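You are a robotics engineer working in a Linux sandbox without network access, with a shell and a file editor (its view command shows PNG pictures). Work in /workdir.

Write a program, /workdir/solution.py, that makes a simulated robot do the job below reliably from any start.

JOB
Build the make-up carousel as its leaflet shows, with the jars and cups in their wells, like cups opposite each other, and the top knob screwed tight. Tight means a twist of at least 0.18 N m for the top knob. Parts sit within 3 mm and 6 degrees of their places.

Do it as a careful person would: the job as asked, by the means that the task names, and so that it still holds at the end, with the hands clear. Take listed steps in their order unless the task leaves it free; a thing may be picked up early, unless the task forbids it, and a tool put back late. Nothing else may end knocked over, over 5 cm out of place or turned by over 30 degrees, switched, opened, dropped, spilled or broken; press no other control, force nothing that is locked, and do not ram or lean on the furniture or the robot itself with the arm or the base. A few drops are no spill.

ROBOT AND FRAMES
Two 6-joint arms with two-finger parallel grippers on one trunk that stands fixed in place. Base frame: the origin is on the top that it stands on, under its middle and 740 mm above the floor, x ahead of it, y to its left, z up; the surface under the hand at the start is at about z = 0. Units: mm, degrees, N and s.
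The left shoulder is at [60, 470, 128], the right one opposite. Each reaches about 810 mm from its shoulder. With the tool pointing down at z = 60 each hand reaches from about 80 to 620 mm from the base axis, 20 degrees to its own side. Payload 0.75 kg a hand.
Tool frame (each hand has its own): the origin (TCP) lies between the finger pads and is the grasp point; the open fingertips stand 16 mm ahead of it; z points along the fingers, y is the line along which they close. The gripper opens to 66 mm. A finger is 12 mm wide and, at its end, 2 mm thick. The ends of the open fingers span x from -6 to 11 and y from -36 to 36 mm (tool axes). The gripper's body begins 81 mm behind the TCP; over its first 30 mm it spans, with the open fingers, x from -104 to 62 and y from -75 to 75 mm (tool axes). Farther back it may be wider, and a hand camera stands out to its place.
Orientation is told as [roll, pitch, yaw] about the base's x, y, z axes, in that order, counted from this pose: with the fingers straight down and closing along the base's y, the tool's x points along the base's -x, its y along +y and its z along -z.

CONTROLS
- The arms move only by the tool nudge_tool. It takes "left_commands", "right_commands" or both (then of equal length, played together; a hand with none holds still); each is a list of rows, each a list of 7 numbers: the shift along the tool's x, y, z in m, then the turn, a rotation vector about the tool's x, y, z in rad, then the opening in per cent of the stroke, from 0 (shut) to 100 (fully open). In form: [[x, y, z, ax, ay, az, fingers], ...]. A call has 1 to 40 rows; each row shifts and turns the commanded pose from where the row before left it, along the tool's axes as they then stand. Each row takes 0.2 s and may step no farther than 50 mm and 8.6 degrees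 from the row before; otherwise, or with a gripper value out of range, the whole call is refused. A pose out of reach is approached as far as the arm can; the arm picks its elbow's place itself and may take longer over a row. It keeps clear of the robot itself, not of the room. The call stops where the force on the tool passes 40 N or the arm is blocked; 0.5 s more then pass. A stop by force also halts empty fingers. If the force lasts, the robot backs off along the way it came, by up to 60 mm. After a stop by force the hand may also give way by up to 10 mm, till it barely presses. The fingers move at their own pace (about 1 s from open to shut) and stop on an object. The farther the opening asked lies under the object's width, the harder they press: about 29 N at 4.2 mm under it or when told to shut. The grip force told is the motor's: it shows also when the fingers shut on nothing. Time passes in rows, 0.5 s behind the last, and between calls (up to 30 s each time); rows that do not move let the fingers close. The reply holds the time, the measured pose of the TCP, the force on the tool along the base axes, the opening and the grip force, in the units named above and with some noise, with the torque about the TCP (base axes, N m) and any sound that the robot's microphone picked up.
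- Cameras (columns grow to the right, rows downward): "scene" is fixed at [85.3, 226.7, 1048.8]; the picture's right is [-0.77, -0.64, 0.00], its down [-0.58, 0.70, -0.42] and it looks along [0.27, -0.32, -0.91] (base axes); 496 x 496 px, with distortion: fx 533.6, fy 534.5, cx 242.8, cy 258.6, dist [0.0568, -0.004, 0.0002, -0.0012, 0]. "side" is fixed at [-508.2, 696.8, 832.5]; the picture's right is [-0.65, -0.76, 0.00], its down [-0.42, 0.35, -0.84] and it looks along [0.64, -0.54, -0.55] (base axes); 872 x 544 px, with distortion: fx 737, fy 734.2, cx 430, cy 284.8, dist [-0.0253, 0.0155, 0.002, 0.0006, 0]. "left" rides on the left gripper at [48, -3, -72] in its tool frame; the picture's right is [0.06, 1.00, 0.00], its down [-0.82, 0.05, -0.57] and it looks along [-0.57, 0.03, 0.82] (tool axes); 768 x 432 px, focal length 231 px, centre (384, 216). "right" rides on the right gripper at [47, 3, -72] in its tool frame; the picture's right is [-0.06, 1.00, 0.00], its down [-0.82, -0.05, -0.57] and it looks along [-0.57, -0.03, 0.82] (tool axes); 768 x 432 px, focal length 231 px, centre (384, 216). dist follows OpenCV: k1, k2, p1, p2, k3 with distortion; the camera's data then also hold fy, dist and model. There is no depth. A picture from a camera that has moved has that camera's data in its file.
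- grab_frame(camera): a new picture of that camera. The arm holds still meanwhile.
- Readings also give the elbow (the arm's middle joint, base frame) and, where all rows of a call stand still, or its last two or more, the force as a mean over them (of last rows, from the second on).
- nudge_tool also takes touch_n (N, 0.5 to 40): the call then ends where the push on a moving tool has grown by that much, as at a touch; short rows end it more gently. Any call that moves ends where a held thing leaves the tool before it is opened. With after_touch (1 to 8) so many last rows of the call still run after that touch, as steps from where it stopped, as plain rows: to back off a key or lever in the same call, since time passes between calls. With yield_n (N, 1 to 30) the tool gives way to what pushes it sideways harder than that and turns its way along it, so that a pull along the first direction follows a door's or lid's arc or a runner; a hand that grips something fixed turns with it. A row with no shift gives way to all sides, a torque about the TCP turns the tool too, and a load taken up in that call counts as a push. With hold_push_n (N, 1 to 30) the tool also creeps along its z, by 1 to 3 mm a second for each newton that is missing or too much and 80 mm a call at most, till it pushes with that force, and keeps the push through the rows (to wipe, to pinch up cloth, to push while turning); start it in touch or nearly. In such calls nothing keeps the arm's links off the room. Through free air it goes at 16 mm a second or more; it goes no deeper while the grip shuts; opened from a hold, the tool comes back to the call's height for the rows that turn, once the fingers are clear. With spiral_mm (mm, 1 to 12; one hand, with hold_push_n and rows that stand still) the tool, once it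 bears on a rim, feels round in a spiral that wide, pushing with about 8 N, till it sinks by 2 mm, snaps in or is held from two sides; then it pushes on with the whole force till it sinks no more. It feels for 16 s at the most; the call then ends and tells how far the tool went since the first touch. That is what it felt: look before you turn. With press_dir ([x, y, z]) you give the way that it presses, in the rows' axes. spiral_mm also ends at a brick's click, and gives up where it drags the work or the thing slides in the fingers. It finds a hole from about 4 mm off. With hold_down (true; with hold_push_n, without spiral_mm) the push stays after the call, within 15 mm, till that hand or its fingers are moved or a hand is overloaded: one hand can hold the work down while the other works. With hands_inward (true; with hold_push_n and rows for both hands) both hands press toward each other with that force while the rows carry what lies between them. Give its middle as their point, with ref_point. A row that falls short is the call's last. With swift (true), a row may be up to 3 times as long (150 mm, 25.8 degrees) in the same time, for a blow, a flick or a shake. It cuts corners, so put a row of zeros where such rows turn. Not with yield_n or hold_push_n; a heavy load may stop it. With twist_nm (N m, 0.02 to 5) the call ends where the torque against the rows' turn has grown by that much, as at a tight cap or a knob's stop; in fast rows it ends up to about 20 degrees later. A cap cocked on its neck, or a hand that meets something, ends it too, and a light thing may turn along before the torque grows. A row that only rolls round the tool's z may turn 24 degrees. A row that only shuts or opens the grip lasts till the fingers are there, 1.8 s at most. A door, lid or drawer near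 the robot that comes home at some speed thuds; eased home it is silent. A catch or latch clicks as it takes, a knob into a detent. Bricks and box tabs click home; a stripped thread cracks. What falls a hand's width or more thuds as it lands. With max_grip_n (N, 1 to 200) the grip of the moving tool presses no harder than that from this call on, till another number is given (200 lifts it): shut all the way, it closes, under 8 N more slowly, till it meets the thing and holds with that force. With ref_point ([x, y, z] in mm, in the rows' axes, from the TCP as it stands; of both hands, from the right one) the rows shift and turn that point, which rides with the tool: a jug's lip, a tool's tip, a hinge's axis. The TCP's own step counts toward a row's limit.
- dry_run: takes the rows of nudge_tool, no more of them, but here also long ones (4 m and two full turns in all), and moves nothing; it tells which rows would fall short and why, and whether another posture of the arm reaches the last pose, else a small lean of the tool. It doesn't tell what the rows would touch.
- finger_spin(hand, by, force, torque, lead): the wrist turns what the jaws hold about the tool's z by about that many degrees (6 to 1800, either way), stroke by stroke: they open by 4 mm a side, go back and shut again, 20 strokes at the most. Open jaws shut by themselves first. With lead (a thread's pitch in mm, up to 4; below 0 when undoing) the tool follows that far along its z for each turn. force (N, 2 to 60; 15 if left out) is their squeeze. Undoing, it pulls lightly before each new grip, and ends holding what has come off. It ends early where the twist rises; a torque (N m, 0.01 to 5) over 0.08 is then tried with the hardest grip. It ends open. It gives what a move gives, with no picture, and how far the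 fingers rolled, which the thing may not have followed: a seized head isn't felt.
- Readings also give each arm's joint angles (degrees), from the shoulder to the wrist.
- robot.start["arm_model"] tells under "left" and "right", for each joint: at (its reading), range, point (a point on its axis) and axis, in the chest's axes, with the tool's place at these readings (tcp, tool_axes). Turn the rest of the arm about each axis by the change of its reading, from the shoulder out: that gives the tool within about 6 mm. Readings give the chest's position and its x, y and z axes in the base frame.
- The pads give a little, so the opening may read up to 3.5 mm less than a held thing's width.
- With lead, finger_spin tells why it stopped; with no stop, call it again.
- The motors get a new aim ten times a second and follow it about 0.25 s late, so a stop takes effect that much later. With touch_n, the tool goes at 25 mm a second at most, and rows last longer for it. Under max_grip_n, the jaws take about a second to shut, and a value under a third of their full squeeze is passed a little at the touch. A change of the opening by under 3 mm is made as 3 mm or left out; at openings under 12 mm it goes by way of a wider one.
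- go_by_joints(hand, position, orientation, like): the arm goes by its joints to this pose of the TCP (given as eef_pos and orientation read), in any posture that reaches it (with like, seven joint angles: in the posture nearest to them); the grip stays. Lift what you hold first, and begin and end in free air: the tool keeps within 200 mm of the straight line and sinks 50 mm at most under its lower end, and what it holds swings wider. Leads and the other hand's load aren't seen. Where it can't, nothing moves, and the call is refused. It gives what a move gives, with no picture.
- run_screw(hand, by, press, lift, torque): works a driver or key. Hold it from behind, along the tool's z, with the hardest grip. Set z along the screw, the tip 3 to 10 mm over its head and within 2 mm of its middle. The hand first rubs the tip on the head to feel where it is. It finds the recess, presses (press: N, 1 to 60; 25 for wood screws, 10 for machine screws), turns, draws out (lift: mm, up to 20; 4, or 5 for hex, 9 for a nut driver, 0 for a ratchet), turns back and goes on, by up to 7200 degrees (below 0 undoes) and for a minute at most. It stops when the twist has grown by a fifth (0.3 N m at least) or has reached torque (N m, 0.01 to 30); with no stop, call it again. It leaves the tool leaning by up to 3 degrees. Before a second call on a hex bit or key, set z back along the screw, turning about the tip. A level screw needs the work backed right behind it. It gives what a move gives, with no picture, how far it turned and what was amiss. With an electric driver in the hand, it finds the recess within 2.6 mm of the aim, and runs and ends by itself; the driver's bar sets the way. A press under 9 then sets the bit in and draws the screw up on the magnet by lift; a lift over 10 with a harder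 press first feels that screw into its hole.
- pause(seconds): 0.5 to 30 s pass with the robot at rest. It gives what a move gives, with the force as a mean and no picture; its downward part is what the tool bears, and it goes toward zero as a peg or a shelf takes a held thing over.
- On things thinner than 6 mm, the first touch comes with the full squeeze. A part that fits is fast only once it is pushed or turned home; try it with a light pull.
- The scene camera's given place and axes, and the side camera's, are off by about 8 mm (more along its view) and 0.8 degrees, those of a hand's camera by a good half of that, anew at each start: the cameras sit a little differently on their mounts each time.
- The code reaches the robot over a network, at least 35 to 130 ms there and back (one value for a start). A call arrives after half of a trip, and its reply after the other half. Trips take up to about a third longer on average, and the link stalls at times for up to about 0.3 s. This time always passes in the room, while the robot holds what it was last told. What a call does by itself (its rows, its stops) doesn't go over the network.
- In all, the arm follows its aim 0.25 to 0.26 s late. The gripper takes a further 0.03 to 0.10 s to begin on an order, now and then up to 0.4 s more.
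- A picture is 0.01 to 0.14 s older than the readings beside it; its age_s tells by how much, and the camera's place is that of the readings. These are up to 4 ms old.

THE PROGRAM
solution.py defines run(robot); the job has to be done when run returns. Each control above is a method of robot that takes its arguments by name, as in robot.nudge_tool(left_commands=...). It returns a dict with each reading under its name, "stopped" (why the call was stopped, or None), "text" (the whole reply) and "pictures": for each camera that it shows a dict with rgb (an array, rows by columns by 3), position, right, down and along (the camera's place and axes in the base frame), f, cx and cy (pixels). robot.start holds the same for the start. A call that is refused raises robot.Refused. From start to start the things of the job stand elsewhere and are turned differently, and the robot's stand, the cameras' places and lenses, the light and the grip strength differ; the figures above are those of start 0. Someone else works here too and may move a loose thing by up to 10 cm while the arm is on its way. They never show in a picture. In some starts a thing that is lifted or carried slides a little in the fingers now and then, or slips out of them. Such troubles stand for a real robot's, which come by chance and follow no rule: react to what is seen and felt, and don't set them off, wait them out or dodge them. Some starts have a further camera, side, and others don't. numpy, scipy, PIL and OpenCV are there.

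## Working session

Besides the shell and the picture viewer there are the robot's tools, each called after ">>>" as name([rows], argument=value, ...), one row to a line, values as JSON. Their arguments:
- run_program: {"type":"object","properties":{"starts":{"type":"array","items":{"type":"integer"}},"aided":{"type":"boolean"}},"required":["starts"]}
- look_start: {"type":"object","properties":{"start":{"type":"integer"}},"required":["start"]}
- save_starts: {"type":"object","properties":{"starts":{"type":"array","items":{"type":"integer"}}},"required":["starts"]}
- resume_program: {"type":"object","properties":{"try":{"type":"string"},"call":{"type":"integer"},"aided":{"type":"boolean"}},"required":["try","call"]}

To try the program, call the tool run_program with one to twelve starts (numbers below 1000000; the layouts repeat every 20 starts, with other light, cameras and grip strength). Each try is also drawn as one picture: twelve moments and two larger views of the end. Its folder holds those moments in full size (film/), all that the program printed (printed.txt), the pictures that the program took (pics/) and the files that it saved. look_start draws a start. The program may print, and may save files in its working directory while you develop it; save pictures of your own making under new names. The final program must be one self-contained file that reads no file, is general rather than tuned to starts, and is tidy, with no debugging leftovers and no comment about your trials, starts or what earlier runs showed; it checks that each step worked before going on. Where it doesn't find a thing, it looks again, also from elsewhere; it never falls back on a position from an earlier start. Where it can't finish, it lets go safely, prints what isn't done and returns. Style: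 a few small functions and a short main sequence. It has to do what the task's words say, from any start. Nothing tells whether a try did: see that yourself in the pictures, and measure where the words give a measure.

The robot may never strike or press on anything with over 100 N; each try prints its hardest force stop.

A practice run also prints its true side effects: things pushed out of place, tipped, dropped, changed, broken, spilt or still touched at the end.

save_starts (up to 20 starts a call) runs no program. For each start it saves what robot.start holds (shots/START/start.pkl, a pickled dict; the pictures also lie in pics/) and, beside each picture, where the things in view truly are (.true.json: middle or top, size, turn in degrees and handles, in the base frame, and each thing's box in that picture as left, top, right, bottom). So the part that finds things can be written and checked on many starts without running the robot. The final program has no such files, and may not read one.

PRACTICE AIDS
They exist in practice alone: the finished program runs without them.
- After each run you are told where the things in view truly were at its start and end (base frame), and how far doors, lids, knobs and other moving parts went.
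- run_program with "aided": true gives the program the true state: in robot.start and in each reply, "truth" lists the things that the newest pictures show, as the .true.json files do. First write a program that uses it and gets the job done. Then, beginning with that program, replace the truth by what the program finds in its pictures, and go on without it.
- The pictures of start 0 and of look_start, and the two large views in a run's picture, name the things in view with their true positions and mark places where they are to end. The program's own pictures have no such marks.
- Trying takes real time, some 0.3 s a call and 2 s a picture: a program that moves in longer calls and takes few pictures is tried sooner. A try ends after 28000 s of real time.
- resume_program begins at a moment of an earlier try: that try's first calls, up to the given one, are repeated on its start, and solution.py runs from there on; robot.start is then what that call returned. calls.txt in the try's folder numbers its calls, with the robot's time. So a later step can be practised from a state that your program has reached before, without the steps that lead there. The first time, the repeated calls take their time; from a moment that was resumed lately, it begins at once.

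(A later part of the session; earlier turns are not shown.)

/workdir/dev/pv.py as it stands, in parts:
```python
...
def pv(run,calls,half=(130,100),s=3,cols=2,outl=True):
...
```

```bash
cd /workdir/runs; head -52 026_start14/printed.txt | cut -c1-400; echo; echo ==17; sed -n 1,75p 026_start17/printed.txt | cut -c1-400
```

```text
STEP 0  call 2 t 1.50
calibrated 20 0.64
survey 24 pictures [247.5 -496.5] [568.5 328.5] lar(426,131,8) sma(409,-297,8) foo(448,-87,8) div(462,-427,11) div(417,-427,11) div(372,-428,11) div(506,-426,11) rin(176,116,0) tal(296,-193,8) tal(202,-410,0) low(377,-195,8) jar(310,-40,8) jar(282,168,8) jar(215,267,0) jar(280,39,8) kno(276,-141,8) sle(432,324,8) col(377,6,8) low(253,-475,8/30)
 pick foot right [448.3 -87.7 8.0] tilt 0.00 lean 12.00 yaw 40.00 t 146.10
   sight #80 [-0.0 0.1 -0.2 -0.0 0.1 0.0] 0.96 0.72
   settle 1 [1.1 0.1 -0.1]
   sight #83 [0.0 0.6 0.1 -0.0 0.1 0.0] 0.95 0.73
   move [0.8 -0.5 1.8] [-1.2 -1.8 -1.7]
   grip 7.60 25.00
 set down [432.0 -69.0 8.0]
   held 7.6 #90 [-0.2 0.2 -0.2 -0.1 0.3 0.0] 0.97 0.73
   move [1.0 2.3 2.2] [1.9 1.6 -6.2]
   move [-1.1 0.8 1.5] [-2.5 -1.4 -4.0]
   sight #95 [-0.7 -0.9 0.2 -0.0 0.1 0.0] 0.95 0.66
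 pick foot right [430.3 -68.7 8.2] tilt 0.00 lean 12.00 yaw 42.53 t 206.90
   sight #99 [-0.0 0.2 -0.4 0.0 0.1 -0.0] 0.96 0.72
   settle 1 [0.5 -0.5 -0.7]
   sight #102 [0.1 0.0 0.0 0.0 0.1 0.0] 0.96 0.74
   move [0.0 0.1 2.0] [0.0 0.1 0.0]
   grip 7.60 24.80
 set down [432.0 -69.0 8.0]
   held 7.6 #109 [-0.1 0.4 -0.0 -0.1 0.1 -0.0] 0.96 0.69
   move [1.4 1.8 2.0] [2.6 1.4 -5.7]
   move [-0.1 0.2 1.1] [-1.5 -0.3 -3.2]
   sight #114 [-1.1 -1.5 0.2 -0.0 0.1 -0.0] 0.96 0.70
 pick foot right [431.1 -69.8 8.2] tilt 0.00 lean 12.00 yaw 42.37 t 234.10
   sight #118 [-0.0 0.3 -0.1 -0.0 0.1 -0.0] 0.96 0.72
   settle 1 [0.2 -0.7 2.0]
   sight #121 [0.3 0.2 -0.4 -0.0 0.1 0.0] 0.96 0.74
   move [-0.9 -1.7 1.5] [-4.0 -3.7 -0.9]
   grip 7.60 25.20
 set down [432.0 -69.0 8.0]
   held 7.6 #128 [0.4 0.8 0.1 0.0 -0.2 0.0] 0.97 0.66
   move [-0.1 1.6 1.0] [-0.9 -0.3 -8.3]
   move [-1.8 0.5 1.6] [-3.3 -1.7 -5.4]
   sight #133 [0.0 -0.5 -0.1 -0.0 0.0 0.0] 0.95 0.72
 pick foot right [429.9 -68.9 7.9] tilt 0.00 lean 12.00 yaw 42.34 t 260.90
   sight #137 [0.0 -0.2 0.2 -0.0 0.1 -0.0] 0.95 0.74
   settle 1 [-0.1 -0.6 1.7]
   sight #140 [0.1 0.1 -0.4 -0.1 0.1 0.0] 0.96 0.73
   move [-0.6 -0.8 2.1] [-2.3 -1.7 -1.2]
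   grip 7.60 25.40
 set down [432.0 -69.0 8.0]
   held 7.6 #147 [-1.0 -0.2 -4.7 -0.7 0.8 0.0] 0.96 0.74
!! 279#147 held foot [-1.0 -0.2 -4.7 -0.7 0.8 0.0] 0.96
   move [1.3 -0.7 0.3] [4.1 2.9 -5.2]
   move [0.1 -1.5 2.5] [-0.2 -0.9 4.9]
   sight #152 [-0.4 -0.4 0.2 -0.0 0.0 0.0] 0.96 0.69
!! 287#152 set down: the foot cannot be brought to a free place
Trouble: the foot cannot be brought to a free place.
survey 12 pictures [247.5 -496.5] [568.5 328.5] lar(426,131,8) sma(409,-297,8) foo(429,-74,8) div(462,-427,11) div(417,-428,11) div(372,-429,11) div(507,-427,11) rin(176,115,0) tal(296,-193,8) tal(201,-410,0) low(377,-195,8) jar(310,-40,8) jar(280,38,8) jar(282,168,8) jar(215,267,0) kno(276,-141,8) sle(432,324,8) col(377,6,8) low(252,-474,8/29)
 pick foot right [429.7 -74.3 8.0] tilt 0.00 lean 12.00 yaw 40.00 t 334.10

==17
STEP 0  call 2 t 1.70
calibrated 22 0.72
survey 24 pictures [241.5 -400.5] [568.5 445.5] lar(422,250,8) sma(435,-181,8) foo(392,25,8) div(361,-331,11) div(496,-330,11) div(451,-331,11) div(406,-331,11) rin(362,394,8) tal(303,-122,8) tal(178,-301,0) low(283,-310,8) low(285,-181,8) jar(269,202,8) jar(277,282,8) jar(279,151,8) jar(214,419,0) kno(266,-44,8) sle(478,389,8) col(357,128,8)
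 pick foot left [392.3 25.3 8.0] tilt 0.00 lean 12.00 yaw -59.99 t 151.40
   sight #83 [0.0 -0.9 0.1 0.1 0.1 0.0] 0.95 0.70
   settle 1 [0.2 -0.7 -1.2]
   sight #86 [0.6 -0.2 0.0 0.1 0.1 0.0] 0.96 0.70
   move [-0.5 -0.4 -0.4] [-1.7 1.4 -1.5]
   grip 7.30 32.90
 set down [162.0 -78.0 0.0]
   held 7.7 #93 [-0.1 0.1 -0.3 0.4 0.4 -0.0] 0.91 0.57
   move [0.2 -3.0 5.0] [0.1 -1.5 -6.6]
   move [0.3 -0.5 2.2] [-0.5 0.2 -2.0]
   sight #98 [-0.6 0.9 0.1 0.0 0.2 -0.0] 0.89 0.66
 pick foot right [161.2 -77.0 0.1] tilt 0.00 lean 0.00 yaw 73.80 t 220.10
   sight #105 [-9.6 -3.0 -1.2 -0.1 0.2 0.1] 0.84 0.95
   settle 1 [0.1 1.0 -0.6]
   sight #108 [0.3 0.2 -0.1 -0.0 0.1 0.0] 0.86 0.87
   move [-0.2 -0.3 0.7] [-0.4 0.5 -1.2]
   grip 7.70 32.80
 set down [162.0 3.0 0.0]
   held 7.7 #115 [0.3 -0.1 0.4 -0.4 0.2 -0.0] 0.97 0.74
   move [0.1 -1.0 1.2] [-0.3 -0.6 -6.0]
   move [-0.6 -1.3 0.8] [-2.1 -4.5 -3.3]
   sight #120 [0.4 -1.2 -1.0 -0.1 0.2 0.0] 0.90 0.93
STEP 1 bearing ring call 120 t 258.70
 plan bearing ring -1.22 0 cpu 0.93
 pick bearing ring left [362.6 394.2 8.0] tilt 0.00 lean 0.00 yaw -0.01 t 258.70
   sight #127 [0.8 -0.7 -1.3 -0.0 0.1 -0.0] 0.56 1.00
   settle 1 [0.9 -0.4 0.5]
   sight #130 [0.5 0.0 -0.7 -0.1 -0.0 -0.0] 0.64 1.00
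   move [1.1 -0.1 0.2] [0.0 0.9 -0.2]
   grip 45.50 33.20
 insert [161.2 -0.2 14.0] yaw -85.18
   held 45.5 #137 [0.1 -0.2 -0.3 0.1 -0.1 0.0] 0.88 0.86
   base #137 [8.4 3.5 0.2 0.0 -0.0 -0.0] 0.93 0.67
   settle 6 [0.3 0.3 2.4]
   move [0.4 0.1 0.8] [-1.1 2.4 -2.8]
   move [0.0 -0.5 2.3] [-0.6 2.4 -2.3]
   base #148 [-0.1 -0.4 -0.1 0.0 0.0 -0.0] 0.94 1.00
   seated #148 [0.3 -0.2 -2.8 -3.3 -0.7 -0.0] 0.84 1.00
STEP 2 large tier call 150 t 317.40
 plan large tier -7.62 0 cpu 0.20
   base #154 [-0.1 -0.2 -0.6 0.1 0.0 -0.0] 0.96 1.00
 pick large tier left [422.8 250.3 8.0] tilt 0.00 lean 0.00 yaw -38.79 t 322.10
   sight #158 [0.2 -0.8 -0.5 -0.0 0.2 0.0] 0.87 0.76
   settle 1 [0.3 0.3 1.2]
   sight #161 [0.1 0.3 -0.4 -0.1 0.2 -0.0] 0.83 0.68
   move [-0.0 -0.0 1.4] [-1.9 0.9 -0.4]
   grip 24.80 33.20
 insert [169.5 2.7 24.0] yaw -65.26
   held 24.8 #168 [0.0 -0.4 -0.0 -0.0 0.1 0.1] 0.78 0.55
   base #168 [0.0 0.0 0.0 0.0 0.0 0.0] 0.00 0.00
   settle 1 [0.1 0.2 0.4]
   move [0.3 -0.2 0.9] [-0.2 -2.7 -0.7]
   move [0.1 0.6 1.7] [0.7 -0.6 -3.4]
   seated #174 [-0.1 1.3 0.1 -0.2 -0.1 0.2] 0.80 0.90
STEP 3 divider call 176 t 365.60
 plan divider -3.04 0 cpu 0.39
 pick divider right [361.9 -331.8 11.0] tilt 0.00 lean 10.00 yaw 90.34 t 365.60
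   sight #183 [0.6 0.4 -0.0 -0.0 0.0 0.0] 0.98 1.00
   settle 1 [-1.0 0.4 -1.8]
   sight #186 [0.2 0.3 -0.1 -0.2 0.0 0.1] 0.83 1.00
   move [-0.9 1.0 -0.1] [-0.4 -1.1 -0.3]
   grip 2.80 33.70
 insert [214.5 -16.9 28.0] yaw -24.72
   held 2.8 #193 [0.1 -0.4 -0.2 0.4 0.3 -0.1] 1.00 0.47
   base #193 [-1.7 -1.5 -0.3 0.1 -0.0 -1.3] 0.15 0.53
!! 402#193 insert divider: the carousel is no longer there
Trouble: the carousel is no longer there.
 set down [362.7 -331.0 10.9]
   held 2.8 #200 [-0.0 0.1 -0.1 -0.0 0.0 0.0] 0.89 0.47
   move [0.2 0.2 0.7] [-1.0 0.1 -0.7]
   move [-0.1 0.2 1.2] [-0.6 1.0 5.3]
   sight #205 [-0.5 -0.2 0.0 0.1 -0.0 0.3] 0.98 1.00
```

View /workdir/runs/026_start17/film.png

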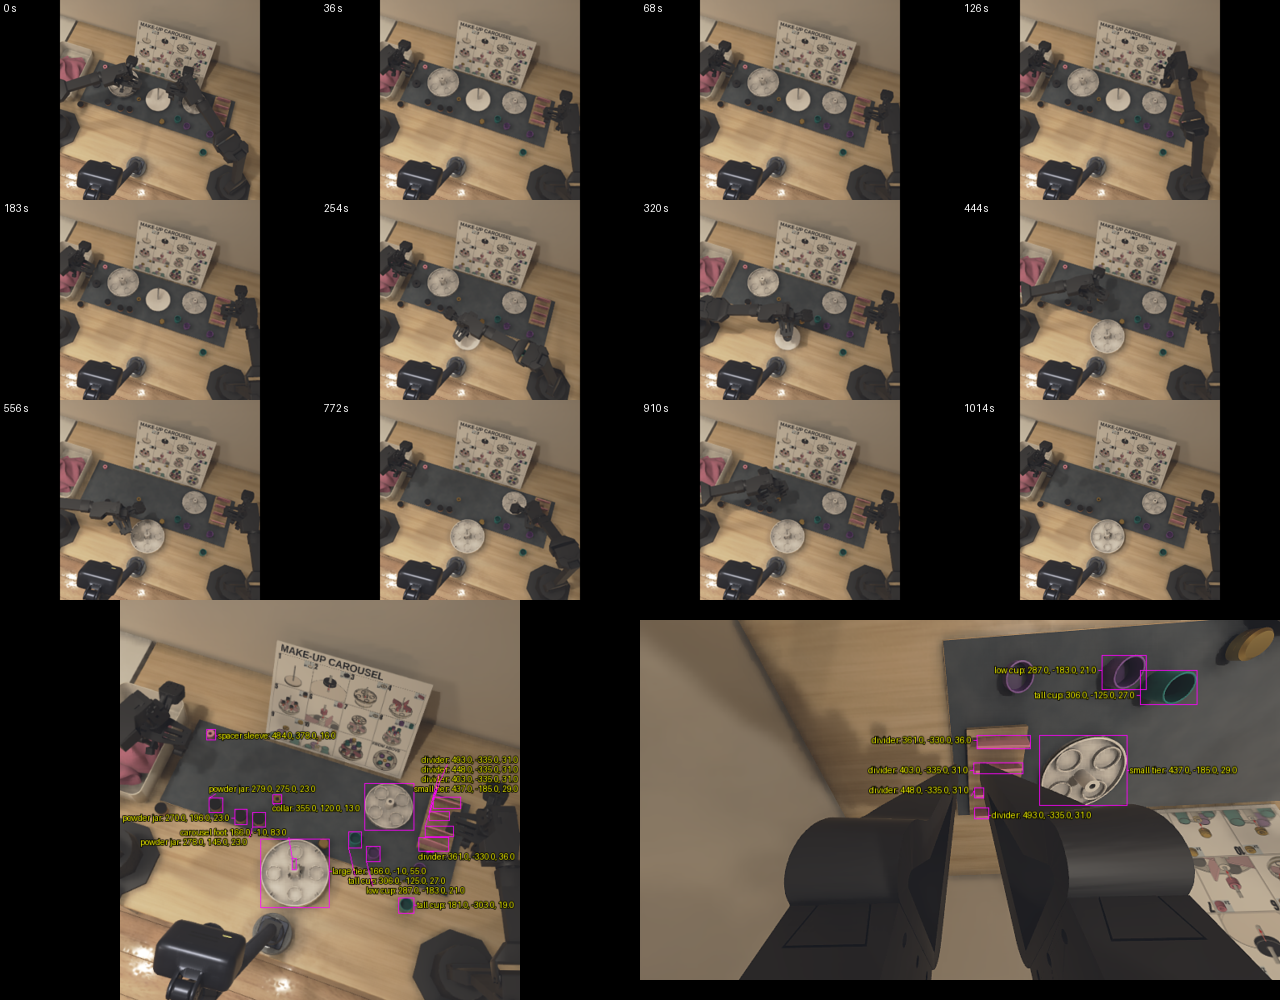

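```bash
cd /workdir/dev; cat pv.py; cat off.py; cat mv.py; grep -n -B3 -A8 "pick powder jar left \[209" ../runs/026_start33/printed.txt | head -30 | cut -c1-200
```

```text
"""pv.py run call[:half[:scale]] ...: pictures with the logged fits (red: fit, cyan: guess)"""
import sys
from off import *
def pv(run,calls,half=(130,100),s=3,cols=2,outl=True):
    D=load(run); A=arms_of(D['start']); ims=[]
    for c in calls:
        e=[e for e in D['log'] if e['kind']=='pic' and e['call']==c][0]; v=view_of(A,e); items=[]
        for f in e['fits'][-1:]:
            p=NAMED[f['part']]
            items+=[(p.outline(carried(inv(T),v.pose[:3,3])),T) for T in (f['pose'],f['guess'])]
        ctr=middle(p,f['pose']) if e['fits'] else None
        ims.append(draw(v,items*outl,ctr,half,s,mask=False) if ctr is not None and half else draw(v,items*outl,mask=False))
    grid(ims,cols,labels=calls)
if __name__=='__main__':
    a=sys.argv; pv(a[1],[int(x) for x in a[2].split(',')],*[eval(x) for x in a[3:]])
"""offline use of the sources"""
import glob
from scipy.optimize import least_squares
from show import load,grid,zoom
for f in sorted(glob.glob('/workdir/dev/src/*.py')): exec(compile(open(f).read(),f,'exec'))
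exec(open('/workdir/dev/dbg.py').read())
def arms_of(start): return {s:Arm(Fake(start),s) for s in ('left','right')}
def view_of(arms,e,errors=True):
    if "rgb" not in e["pic"]: e=dict(e,pic=dict(e["pic"],rgb=cv2.imread(e["file"])[...,::-1]))
    if "white" in e: arms[e["side"]].white=e["white"]
    a=arms[e['side']]; a.q=e['q']; a.width=e.get('width',e.get('w'))
    if errors and 'errors' in e and len(e['errors'])==len(a.errors): a.errors=e['errors']
    return View(a,e['pic'])
def draw(v,items=(),c=None,half=None,s=1,mask=True,gain=1):
    im=np.clip(v.rgb*gain,0,255).astype(np.uint8)
    if c is None: c,half=(384,216),(384,216)
    elif len(c)==3: c=v.project(np.array(c,float))
    hx,hy=(half,half) if np.isscalar(half) else half
    if mask: im[cv2.morphologyEx(v.free,cv2.MORPH_GRADIENT,np.ones((2,2)))>0]=(0,255,0)
    im=zoom(im,c,half,s)
    for (o,T),col in zip(items,itertools.cycle([(255,0,0),(0,255,255),(255,255,0),(255,0,255)])):
        for u in (v.project(carried(T,o[:,:3]))-[c[0]-hx,c[1]-hy])*s:
            if abs(u).max()<5000: cv2.circle(im,tuple(int(x) for x in np.round(u*8)),7,col,-1,cv2.LINE_AA,3)
    return im
class Kinematic:
    """robot stand-in: follows commands exactly, shows the start pictures"""
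    class Refused(Exception): pass
    def __init__(s,n):
        s.start=pickle.load(open(f'/workdir/shots/{n}/start.pkl','rb')); s.r=dict(s.start); s.a=arms_of(s.start); s.T={k:a.reading for k,a in s.a.items()}; s.q={k:a.q for k,a in s.a.items()}; s.calls=0
    def put(s,k,T):
        a=s.a[k]; a.limits=np.array(s.start['arm_model'][k]['range'])[JOINTS].T; q=a.nearest(T,s.q[k])
        if norm(gap(T,a.chain(q)[0]))>1: print('cannot follow',k,T[:3,3],q)
        s.T[k]=T; s.q[k]=q; q=q+(q-a.slack(q)[0]); T=a.chain(q)[0]
        s.r=dict(s.r); s.r[k+'_eef_pos']=T[:3,3]; s.r[k+'_orientation']=Rotation.from_matrix((T@DOWN)[:3,:3]).as_euler('xyz',degrees=True); s.r[k+'_joint angles']=list(np.insert(q,2,0))
    def go_by_joints(s,hand,position,orientation,like):
        s.put(hand,frame(position,Rotation.from_euler('xyz',orientation,degrees=True).as_rotvec(degrees=True))@DOWN); return s.r
    def nudge_tool(s,left_commands=None,right_commands=None,**kw):
        s.calls+=1
        for k,rows in (('left',left_commands),('right',right_commands)):
            for r in rows or []:
                assert norm(r[:3])<.05 and np.degrees(norm(r[3:6]))<8.6 or not any(r[:5]) and abs(np.degrees(r[5]))<24,r
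                s.put(k,s.T[k]@frame(np.array(r[:3])*1000,np.degrees(r[3:6]))); s.r['time']+=.2
        s.r['time']+=.5
        for k,rows in (('left',left_commands),('right',right_commands)):
            if rows: s.r[k+'_grip_width']=rows[-1][6]*.66
        return s.r
    def finger_spin(s,**k): return dict(s.r,stopped='x',text='')
    def grab_frame(s,camera): return dict(pictures={camera:s.start['pictures'][camera]})
def measure(V,model,x,reaches=(6,4,2,1.5,1.5),faint=.03):
    """multi-view fit of model(x)->outline in world coordinates"""
    x=np.array(x,float); I=np.eye(4)
    for reach in reaches:
        O=model(x); obs=[]
        for v in V:
            n,d,st=v.edges(O,I,reach); ok=st>faint; obs.append((v,ok,n[ok],(v.project(O[:,:3])+d[:,None]*n)[ok]))
        def res(x):
            O=model(x); return np.concatenate([((v.project(O[ok,:3])-m)*n).sum(1) for v,ok,n,m in obs])
        o=least_squares(res,x,loss='cauchy',f_scale=max(.3,reach/5)); x=o.x
    return x,np.median(abs(o.fun)).round(2),len(o.fun)
def line(a,b,sign,count=12):
    a,b=np.array(a,float),np.array(b,float); t=(np.arange(count)+.5)/count
    return np.c_[a+t[:,None]*(b-a),np.tile((b-a)/norm(b-a),(count,1)),np.full(count,sign)]
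def mosaic(V,z=20,res=.8,xr=(60,600),yr=(-560,520)):
    X,Y=np.meshgrid(np.arange(xr[1],xr[0],-res),np.arange(yr[1],yr[0],-res),indexing='ij'); P=np.stack([X,Y,X*0+z],-1)
    best=np.zeros(X.shape); out=np.zeros(P.shape,np.uint8)
    for v in V:
        u=v.project(P); d=P-v.pose[:3,3]; w=(-d[...,2]/norm(d,axis=2))**3/norm(d,axis=2)*v.shows(u); m=w>best
        out[m]=np.clip(v.sample(u),0,255)[m]; best=np.maximum(best,w)
    for x in range(100,xr[1],100): out[int((xr[1]-x)/res),::6]=(255,0,0); cv2.putText(out,str(x),(0,int((xr[1]-x)/res)),0,.4,(255,255,0))
    for y in range(-500,yr[1],100): out[::6,int((yr[1]-y)/res)]=(255,0,0); cv2.putText(out,str(y),(int((yr[1]-y)/res),12),0,.4,(255,255,0))
    return out
"""mv.py run first last: the logged moves"""
import sys
from off import *
D=load(sys.argv[1]); A=arms_of(D['start']); a0,a1=map(int,sys.argv[2:4])
np.set_printoptions(precision=2)
f2=lambda x:' '.join('%6.2f'%v for v in x)
for e in D['log']:
    if a0<=e['call']<=a1:
        a=A[e['side']]
        if e['kind']=='pic': a.errors=e['errors']; print(e['call'],'pic'); continue
        a.part=NAMED.get(e['part']); C=e['commands']; m,b=a.slack(e['q'])
        print(e['call'],len(C),'q',f2(e['q']),'| dq',f2(e['q']-e['q0']),'| last-need',f2(C[-1]-m),'| lead',f2(C[max(-2,-len(C))]-m),'band1 %.2f'%b[1],a.true_pose(e['q'])[:3,3].round(1))
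267-   base #707 [0.1 0.2 0.0 0.0 -0.1 0.0] 0.88 0.38
268-survey 12 pictures [247.5 -403.5] [523.5 430.5] sma(418,-185,8) tal(290,-117,8) low(277,-199,8) low(173,-292,0) jar(209,416,0) kno(285,-45,8) sle(440,387,8) col(282,12,8) tal(236,-364,5/18)
269- plan powder jar -7.40 0 cpu 0.50
270: pick powder jar left [209.2 416.3 0.0] tilt 0.00 lean 24.00 yaw -79.97 t 1372.90
271-   sight #739 [0.1 -0.1 -0.9 0.0 0.0 0.0] 1.00 1.00
272-   settle 1 [0.0 -0.6 -0.7]
273-   sight #742 [0.0 -0.0 0.3 -0.0 -0.0 -0.0] 1.00 1.00
274-   move [-0.1 -1.0 10.8] [0.4 -0.6 1.9]
275-   grip 3.00 0.10
276-!! 1401#744 pick powder jar: the fingers did not get the powder jar
277-Trouble: the fingers did not get the powder jar.
278-Not done: small tier, tall cup, low cup, powder jar, top knob, spacer sleeve, collar, tightening the knob.
```

```bash
cd /workdir/dev; python3 mv.py 026_start33 736 745; grep -n -A7 "pick powder jar left \[2[01]" ../runs/026_start33/printed.txt | head -24| cut -c1-160;  sed -n 738,746p ../runs/026_start33/calls.txt | cut -c1-400; python3 pv.py 026_start33 739,742 None
```

```text
736 20 q  41.27 -21.80 137.42 -17.21  83.18 -33.66 | dq  20.55  -3.53  29.34 -14.92  -6.33 -54.95 | last-need   0.18  -0.19   0.62  -0.07  -0.18   0.19 | lead   0.28  -0.49   1.00  -0.22  -0.36   0.03 band1 0.30 [214.4 412.6 117.8]
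738 7 q  41.37 -16.99 143.18 -17.86  73.33 -30.78 | dq  -0.09   4.84   5.71  -0.63  -9.83   2.70 | last-need   0.02   0.01  -0.18   0.04   0.04  -0.02 | lead  -0.06   0.32   0.20  -0.11  -0.14   0.14 band1 0.31 [211.5 414.8  74.3]
739 pic
740 5 q  41.21 -13.49 144.65 -18.48  68.32 -29.34 | dq  -0.16   3.51   1.47  -0.62  -5.01   1.44 | last-need   0.15  -0.21   0.35   0.15  -0.08   0.05 | lead   0.11   0.12   0.73  -0.00  -0.26   0.21 band1 0.33 [211.4 409.8  55.2]
741 6 q  41.38 -11.41 145.69 -18.65  65.49 -28.21 | dq   0.17   2.08   1.04  -0.17  -2.82   1.14 | last-need  -0.04  -0.37   0.29  -0.03  -0.04  -0.20 | lead   0.01  -0.04   0.67  -0.18  -0.22  -0.04 band1 0.34 [210.4 409.3  43.4]
742 pic
743 7 q  41.38 -11.33 146.05 -18.66  64.64 -28.42 | dq  -0.00   0.07   0.36  -0.01  -0.85  -0.22 | last-need  -0.07   2.12   1.06  -0.54  -2.71   1.19 | lead  -0.11   2.47   1.44  -0.69  -2.89   1.35 band1 0.34 [210.4 408.9  41.2]
744 7 q  41.55 -12.45 145.69 -18.32  67.24 -29.06 | dq   0.17  -1.12  -0.36   0.34   2.61  -0.63 | last-need  -0.14   1.10   0.54  -0.28  -2.69   0.68 | lead  -0.14   1.10   0.54  -0.28  -2.69   0.68 band1 0.33 [206.7 411.5  48.1]
211: pick powder jar left [203.2 410.8 0.0] tilt 0.00 lean 24.00 yaw -80.01 t 958.40
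212-   sight #484 [0.1 -0.3 -0.8 0.0 -0.0 0.0] 1.00 1.00
213-   settle 1 [-0.6 0.9 13.6]
214-   sight #487 [0.1 0.0 0.1 -0.0 -0.0 -0.0] 1.00 1.00
215-   move [-3.3 3.6 29.8] [0.7 -0.8 -0.1]
216-   grip 2.20 0.10
217-!! 972#489 pick powder jar: the fingers did not get the powder jar
218-Trouble: the fingers did not get the powder jar.
--
222: pick powder jar left [202.9 410.8 0.0] tilt 0.00 lean 24.00 yaw -80.01 t 1023.20
223-   sight #533 [0.4 -0.2 -0.6 0.0 0.0 0.0] 1.00 1.00
224-   settle 3 [0.8 0.1 16.1]
225-   sight #538 [0.1 0.0 -0.1 0.0 -0.0 0.0] 1.00 1.00
226-   move [8.2 -9.0 10.0] [-0.2 -0.3 -0.9]
227-   grip 3.30 0.10
228-!! 1054#540 pick powder jar: the fingers did not get the powder jar
229-Trouble: the fingers did not get the powder jar.
--
234: pick powder jar left [203.4 411.2 0.0] tilt 0.00 lean 24.00 yaw -80.00 t 1108.40
235-   sight #584 [-0.3 -0.5 -0.8 0.0 -0.0 0.0] 1.00 1.00
236-   settle 1 [0.6 -0.8 8.3]
237-   sight #587 [0.0 -0.1 0.2 -0.0 -0.0 -0.0] 1.00 1.00
238-   move [0.5 -0.5 21.9] [0.9 -1.2 -0.1]
239-   grip 3.30 0.10
738 1394.4 s nudge_tool
739 1394.5 s grab_frame
740 1396.1 s nudge_tool
741 1398.1 s nudge_tool
742 1398.1 s grab_frame
743 1399.1 s nudge_tool
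744 1401.2 s nudge_tool
745 1402.0 s go_by_joints
746 1404.2 s nudge_tool
```

View /tmp/m.png

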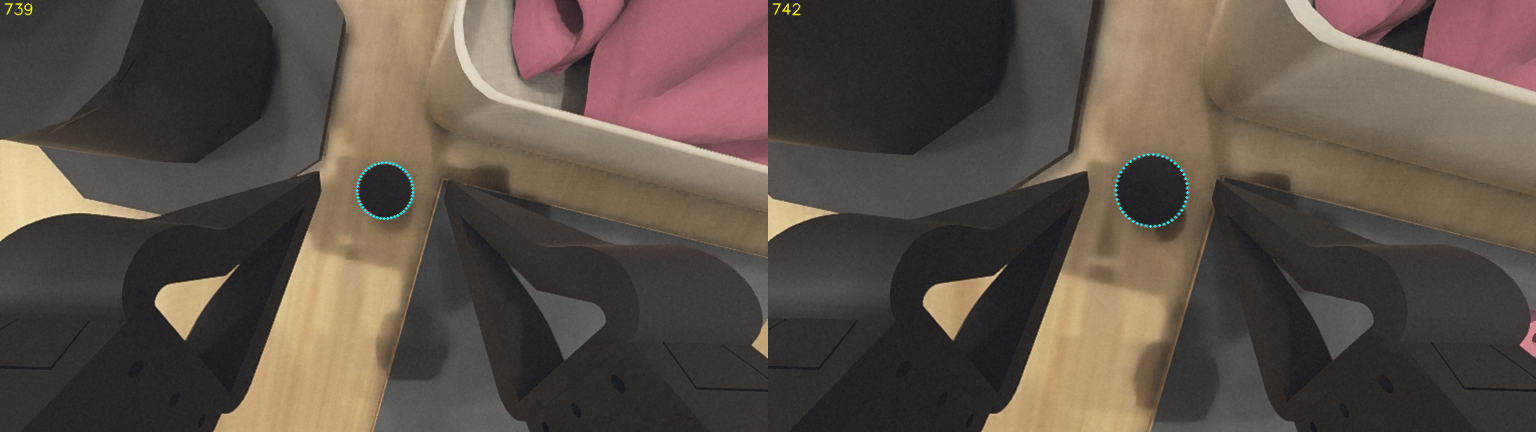

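```bash
cd /workdir/runs; grep -n -B13 -A9 "^!!.*misplaced" 026_start15/printed.txt | cut -c1-150 | head -62; echo == 12;  grep -n -B9 -A1 "^!!.*no longer there" 026_start12/printed.txt | cut -c1-150; echo == 19; grep -n -B7 -A1 "^!!.*did not get" 026_start19/printed.txt | cut -c1-150; echo == 22; grep -n -B36 -A1 "^!!.*does not go" 026_start22/printed.txt | cut -c1-150
```

```text
151-   sight #335 [-0.3 -0.6 -0.9 0.1 0.1 -0.0] 0.72 1.00
152-   settle 1 [0.2 1.0 0.6]
153-   sight #338 [0.4 -0.0 -0.5 0.1 0.1 0.0] 0.83 1.00
154-   move [-0.3 0.8 0.8] [-0.3 0.8 -0.9]
155-   grip 31.80 19.50
156- insert [212.1 31.7 28.0] yaw 27.70
157-   held 31.8 #345 [-0.4 -0.2 -0.7 -0.3 0.5 0.0] 0.88 0.71
158-   base #345 [-0.5 -1.7 -0.4 0.1 0.1 0.0] 0.74 0.40
159-   settle 2 [0.5 0.1 0.5]
160-   move [0.2 -0.5 1.3] [2.1 -2.5 1.3]
161-   move [0.3 -0.6 1.2] [1.0 -1.5 1.5]
162-   base #352 [0.3 -0.4 -0.5 0.1 0.1 -0.1] 0.71 0.60
163-   seated #352 [3.4 1.0 -3.2 2.7 -6.0 -0.0] 0.86 1.00
164:!! 764#356 misplaced powder jar [3.4 1.0 -3.2 2.7 -6.0 -0.0]
165- plan powder jar -19.90 0 cpu 0.59
166- pick powder jar left [215.2 30.6 24.8] tilt 6.57 lean 24.00 yaw -152.60 t 764.00
167-   sight #361 [-3.6 -1.4 1.8 -2.5 5.8 0.0] 0.80 1.00
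168-   settle 1 [-0.4 0.6 -1.1]
169-   sight #364 [0.1 0.2 1.1 -0.2 0.3 0.1] 0.71 1.00
170-   move [-0.8 1.7 0.3] [-1.9 2.2 -1.3]
171-   grip 31.80 19.10
172- insert [136.3 53.3 28.0] yaw -62.48
173-   held 31.8 #371 [-0.1 0.4 0.2 -0.3 -0.6 0.0] 0.91 0.67
--
183-   sight #383 [0.2 -0.2 -0.7 -0.0 0.1 -0.0] 0.75 1.00
184-   settle 1 [-0.6 -0.4 -0.4]
185-   sight #386 [-0.3 0.4 -0.5 0.1 0.2 0.0] 0.77 1.00
186-   move [-0.1 -1.1 0.1] [0.0 -0.4 -0.9]
187-   grip 31.80 19.20
188- insert [210.5 31.9 28.0] yaw 31.24
189-   held 31.8 #393 [0.4 0.1 -0.1 -0.6 0.4 0.0] 0.86 0.72
190-   base #393 [-0.1 0.7 -0.3 0.1 0.1 -0.2] 0.76 0.30
191-   settle 2 [-0.1 0.2 0.2]
192-   move [0.6 -0.8 1.5] [-0.5 1.6 0.2]
193-   move [0.6 -1.1 1.5] [-0.7 -0.1 2.3]
194-   base #400 [0.8 -0.6 -0.4 0.1 0.1 -1.2] 0.70 0.49
195-   seated #400 [2.8 1.9 -2.1 2.7 -6.9 0.0] 0.78 1.00
196:!! 863#404 misplaced powder jar [2.8 1.9 -2.1 2.7 -6.9 0.0]
197- plan powder jar -26.71 0 cpu 0.49
198-!! 863#404 rearrange powder jar [214.7 32.7 25.9] 7.39
199- pick powder jar left [214.7 32.7 25.9] tilt 7.39 lean 45.00 yaw 29.00 t 863.00
200-   sight #408 [-2.7 0.8 0.4 1.9 3.6 0.4] 0.76 1.00
201-   settle 1 [0.0 -0.7 1.3]
202-   sight #411 [-0.3 -0.5 -0.5 -0.1 0.3 0.0] 0.88 1.00
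203-   move [-0.8 0.5 1.4] [-2.2 2.9 -0.6]
204-   grip 32.20 18.90
205- set down [360.0 174.0 8.0]
--
212-   sight #427 [1.1 0.1 1.0 0.0 0.1 0.0] 0.77 1.00
213-   settle 1 [-0.1 -0.7 -0.7]
214-   sight #430 [-0.1 0.2 0.9 0.0 0.2 -0.0] 0.75 1.00
215-   move [-0.4 -0.3 0.1] [-0.3 0.8 -0.6]
216-   grip 32.20 19.10
217- insert [211.9 30.8 28.0] yaw 30.09
218-   held 32.2 #437 [-0.7 -0.5 0.3 -0.6 0.8 0.0] 0.83 0.72
219-   base #437 [-0.5 0.6 -0.2 0.1 0.1 1.4] 0.85 0.31
220-   settle 2 [0.2 -0.0 1.0]
221-   move [0.9 -0.8 1.2] [1.0 -1.2 1.1]
222-   move [0.6 -0.4 1.2] [-1.8 1.5 1.2]
223-   base #444 [0.1 -0.0 -0.3 0.1 0.2 -1.2] 0.69 0.50
224-   seated #444 [3.1 1.8 -2.0 2.8 -6.2 -0.0] 0.82 1.00
225:!! 948#448 misplaced powder jar [3.1 1.8 -2.0 2.8 -6.2 -0.0]
== 12
160- pick powder jar left [280.9 212.6 8.0] tilt 0.00 lean 24.00 yaw -80.01 t 726.70
161-   sight #354 [0.0 -0.3 -1.2 0.0 0.0 0.0] 0.82 1.00
162-   settle 1 [0.7 0.9 -0.3]
163-   sight #357 [-0.1 -0.1 -0.1 0.0 0.1 -0.0] 0.85 1.00
164-   move [0.6 0.1 -0.1] [0.0 0.9 0.4]
165-   grip 32.00 19.00
166- insert [144.4 55.7 28.0] yaw -69.83
167-   held 32.0 #364 [0.5 -0.9 1.0 -0.2 -0.4 0.0] 0.90 0.66
168-   base #364 [-0.2 -0.2 -0.3 -0.2 -0.1 0.3] 0.41 0.35
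169:!! 758#364 insert powder jar: the carousel is no longer there
170-Trouble: the carousel is no longer there.
--
180-   sight #416 [0.2 -0.7 -1.0 -0.0 0.0 -0.0] 0.86 1.00
181-   settle 3 [-0.6 0.4 0.9]
182-   sight #421 [0.1 -0.2 -0.1 0.0 0.0 0.0] 0.84 1.00
183-   move [-1.9 1.4 -0.8] [-1.2 0.5 -1.1]
184-   grip 32.00 19.80
185- insert [144.3 56.2 28.0] yaw -69.91
186-   held 31.7 #428 [-1.5 1.8 -3.3 -4.2 -0.2 0.0] 0.39 0.74
187-!! 869#428 held powder jar [-1.5 1.8 -3.3 -4.2 -0.2 0.0] 0.39
188-   base #428 [-0.2 -0.8 -0.3 -0.1 -0.2 0.0] 0.45 0.35
189:!! 869#428 insert powder jar: the carousel is no longer there
190-Trouble: the carousel is no longer there.
--
201- pick powder jar left [284.2 208.4 8.0] tilt 0.00 lean 24.00 yaw -80.01 t 936.70
202-   sight #480 [-0.3 -0.0 -1.1 0.1 0.1 0.0] 0.86 1.00
203-   settle 1 [-0.2 0.4 0.5]
204-   sight #483 [-0.1 -0.7 -0.0 -0.1 0.0 -0.0] 0.77 1.00
205-   move [-0.3 0.4 0.5] [-1.0 0.3 -0.1]
206-   grip 32.00 19.10
207- insert [144.2 55.4 28.0] yaw -69.67
208-   held 32.0 #490 [0.6 -1.1 0.9 -0.3 -0.7 0.0] 0.89 0.66
209-   base #490 [0.0 0.0 -0.2 -0.2 -0.1 0.0] 0.44 0.35
210:!! 982#490 insert powder jar: the carousel is no longer there
211-Trouble: the carousel is no longer there.
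== 19
203-   base #410 [1.0 -0.7 0.7 0.1 0.1 -0.0] 0.87 0.43
204- pick powder jar left [223.4 311.6 0.0] tilt 0.00 lean 24.00 yaw -80.02 t 867.80
205-   sight #417 [0.3 -2.5 1.5 0.0 -0.0 -0.0] 0.92 1.00
206-   settle 1 [-0.3 0.9 0.1]
207-   sight #420 [0.3 -0.5 0.9 -0.0 -0.0 -0.0] 0.90 1.00
208-   move [-1.4 1.1 -0.1] [0.0 -0.4 -0.9]
209-   grip 35.10 18.20
210:!! 889#422 pick powder jar: the fingers did not get the powder jar
211-Trouble: the fingers did not get the powder jar.
== 22
74-   base #206 [-0.7 -0.3 -0.5 -0.1 0.0 0.2] 0.83 0.44
75-   settle 3 [-0.4 0.2 0.5]
76-   move [0.8 -0.0 0.2] [1.0 2.3 -1.1]
77-   move [3.7 -1.2 -0.9] [0.6 0.9 -0.7]
78-   move [7.1 -1.3 4.2] [2.3 0.3 6.0]
79-   move [9.6 -0.4 9.4] [3.5 -1.2 10.7]
80-   held 2.8 #215 [0.4 -0.1 0.7 0.5 0.8 0.1] 0.58 0.43
81-   base #215 [0.2 0.3 -0.2 -0.1 -0.0 2.3] 0.80 0.46
82-   settle 3 [-0.6 -0.1 -0.3]
83-   move [-0.5 -0.2 0.1] [0.4 1.2 -0.9]
84-   move [1.8 -1.0 -0.2] [1.5 0.7 -1.1]
85-   move [6.2 -0.8 3.4] [2.3 -0.5 4.5]
86-   move [7.9 1.1 9.6] [0.3 -2.4 5.1]
87-   held 2.8 #224 [1.9 -1.1 1.3 0.4 1.5 -0.2] 0.68 0.42
88-!! 473#224 held divider [1.9 -1.1 1.3 0.4 1.5 -0.2] 0.68
89-   base #224 [-0.2 -0.3 -0.1 -0.1 0.0 3.0] 0.82 0.42
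90-   settle 1 [-0.3 -0.1 0.6]
91-   move [3.8 -1.8 1.8] [0.1 -2.5 -1.2]
92-   move [6.6 -2.8 -0.2] [3.3 0.7 2.3]
93-   move [10.1 -2.7 5.8] [3.8 -2.1 5.1]
94-   move [12.6 -0.4 11.5] [3.1 -1.3 7.3]
95-   held 2.8 #231 [-1.4 0.8 0.7 -1.3 -1.9 -0.0] 0.48 0.45
96-!! 488#231 held divider [-1.4 0.8 0.7 -1.3 -1.9 -0.0] 0.48
97-   base #231 [0.2 0.2 -0.3 -0.1 -0.1 4.3] 0.80 0.44
98-   settle 1 [0.3 -0.1 -0.0]
99-   move [-0.6 -1.1 -0.8] [0.0 0.2 -0.9]
100-   move [4.1 -1.3 -0.3] [1.4 -0.5 0.1]
101-   move [7.7 -1.3 6.0] [1.4 -1.8 0.5]
102-   move [10.1 1.2 11.6] [3.1 1.7 9.6]
103-   held 2.8 #238 [1.2 -0.2 -0.2 0.4 2.2 0.0] 0.57 0.38
104-   base #238 [-0.2 -0.1 -0.2 -0.0 -0.1 2.8] 0.81 0.45
105-   settle 1 [-0.3 -0.2 -0.9]
106-   move [1.7 0.4 -0.0] [0.9 0.5 -0.6]
107-   move [6.1 -2.3 0.4] [1.1 -0.5 -0.5]
108-   move [10.3 -1.5 5.7] [3.3 -0.1 5.7]
109-   move [12.6 -0.9 11.0] [4.1 -1.0 7.9]
110:!! 515#244 insert divider: the divider does not go into its place
111-!! 515#244 divider x6
```

```bash
cd /workdir/dev; python3 - <<'E'
from pv import *
import shutil
pv('026_start15',[352,354,356],(90,70),3,3); shutil.copy('/tmp/m.png','/tmp/a.png')
pv('026_start12',[364,428,433],(200,130),2,2); shutil.copy('/tmp/m.png','/tmp/b.png')
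pv('026_start22',[200,206,215,224,231,238],(170,140),2,3); shutil.copy('/tmp/m.png','/tmp/c.png')
E
sed -n 60,75p ../runs/026_start22/printed.txt | cut -c1-150
```

```text
 pick divider right [371.2 -333.4 11.0] tilt 0.00 lean 10.00 yaw 90.23 t 374.70
   sight #184 [0.8 0.7 0.1 0.1 0.0 -0.1] 1.00 1.00
   settle 1 [0.1 -0.5 0.9]
   sight #187 [-0.2 0.0 -0.1 -0.2 -0.0 0.1] 0.93 1.00
   move [-0.2 0.3 -1.2] [0.7 1.4 -0.8]
   grip 2.80 33.00
 insert [202.9 -19.2 28.0] yaw -26.59
   held 2.8 #194 [1.6 -0.6 -0.1 0.9 2.5 -0.0] 1.00 0.43
   base #194 [2.6 -1.6 -0.2 0.0 0.3 -0.2] 0.78 0.50
   settle 7 [2.0 -1.1 4.5]
   move [2.3 -0.1 1.1] [2.3 1.6 -0.5]
   move [4.4 -0.7 5.3] [1.7 0.2 6.5]
   move [8.4 -0.2 9.0] [2.7 -0.4 8.8]
   held 2.8 #206 [-0.4 0.2 0.6 -0.4 -0.3 -0.0] 0.67 0.45
   base #206 [-0.7 -0.3 -0.5 -0.1 0.0 0.2] 0.83 0.44
   settle 3 [-0.4 0.2 0.5]Traceback (most recent call last):
  File "<stdin>", line 5, in <module>
  File "/workdir/dev/pv.py", line 7, in pv
    e=[e for e in D['log'] if e['kind']=='pic' and e['call']==c][0]; v=view_of(A,e); items=[]
      ~~~~~~~~~~~~~~~~~~~~~~~~~~~~~~~~~~~~~~~~~~~~~~~~~~~~~~~~~~^^^
IndexError: list index out of range
```

```bash
cd /workdir/dev; python3 - <<'E'
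from pv import *
import shutil
pv('026_start22',[194,206,215,224,231,238],(170,140),1.5,3); shutil.copy('/tmp/m.png','/tmp/c.png')
E
```

```text
(no output)
```

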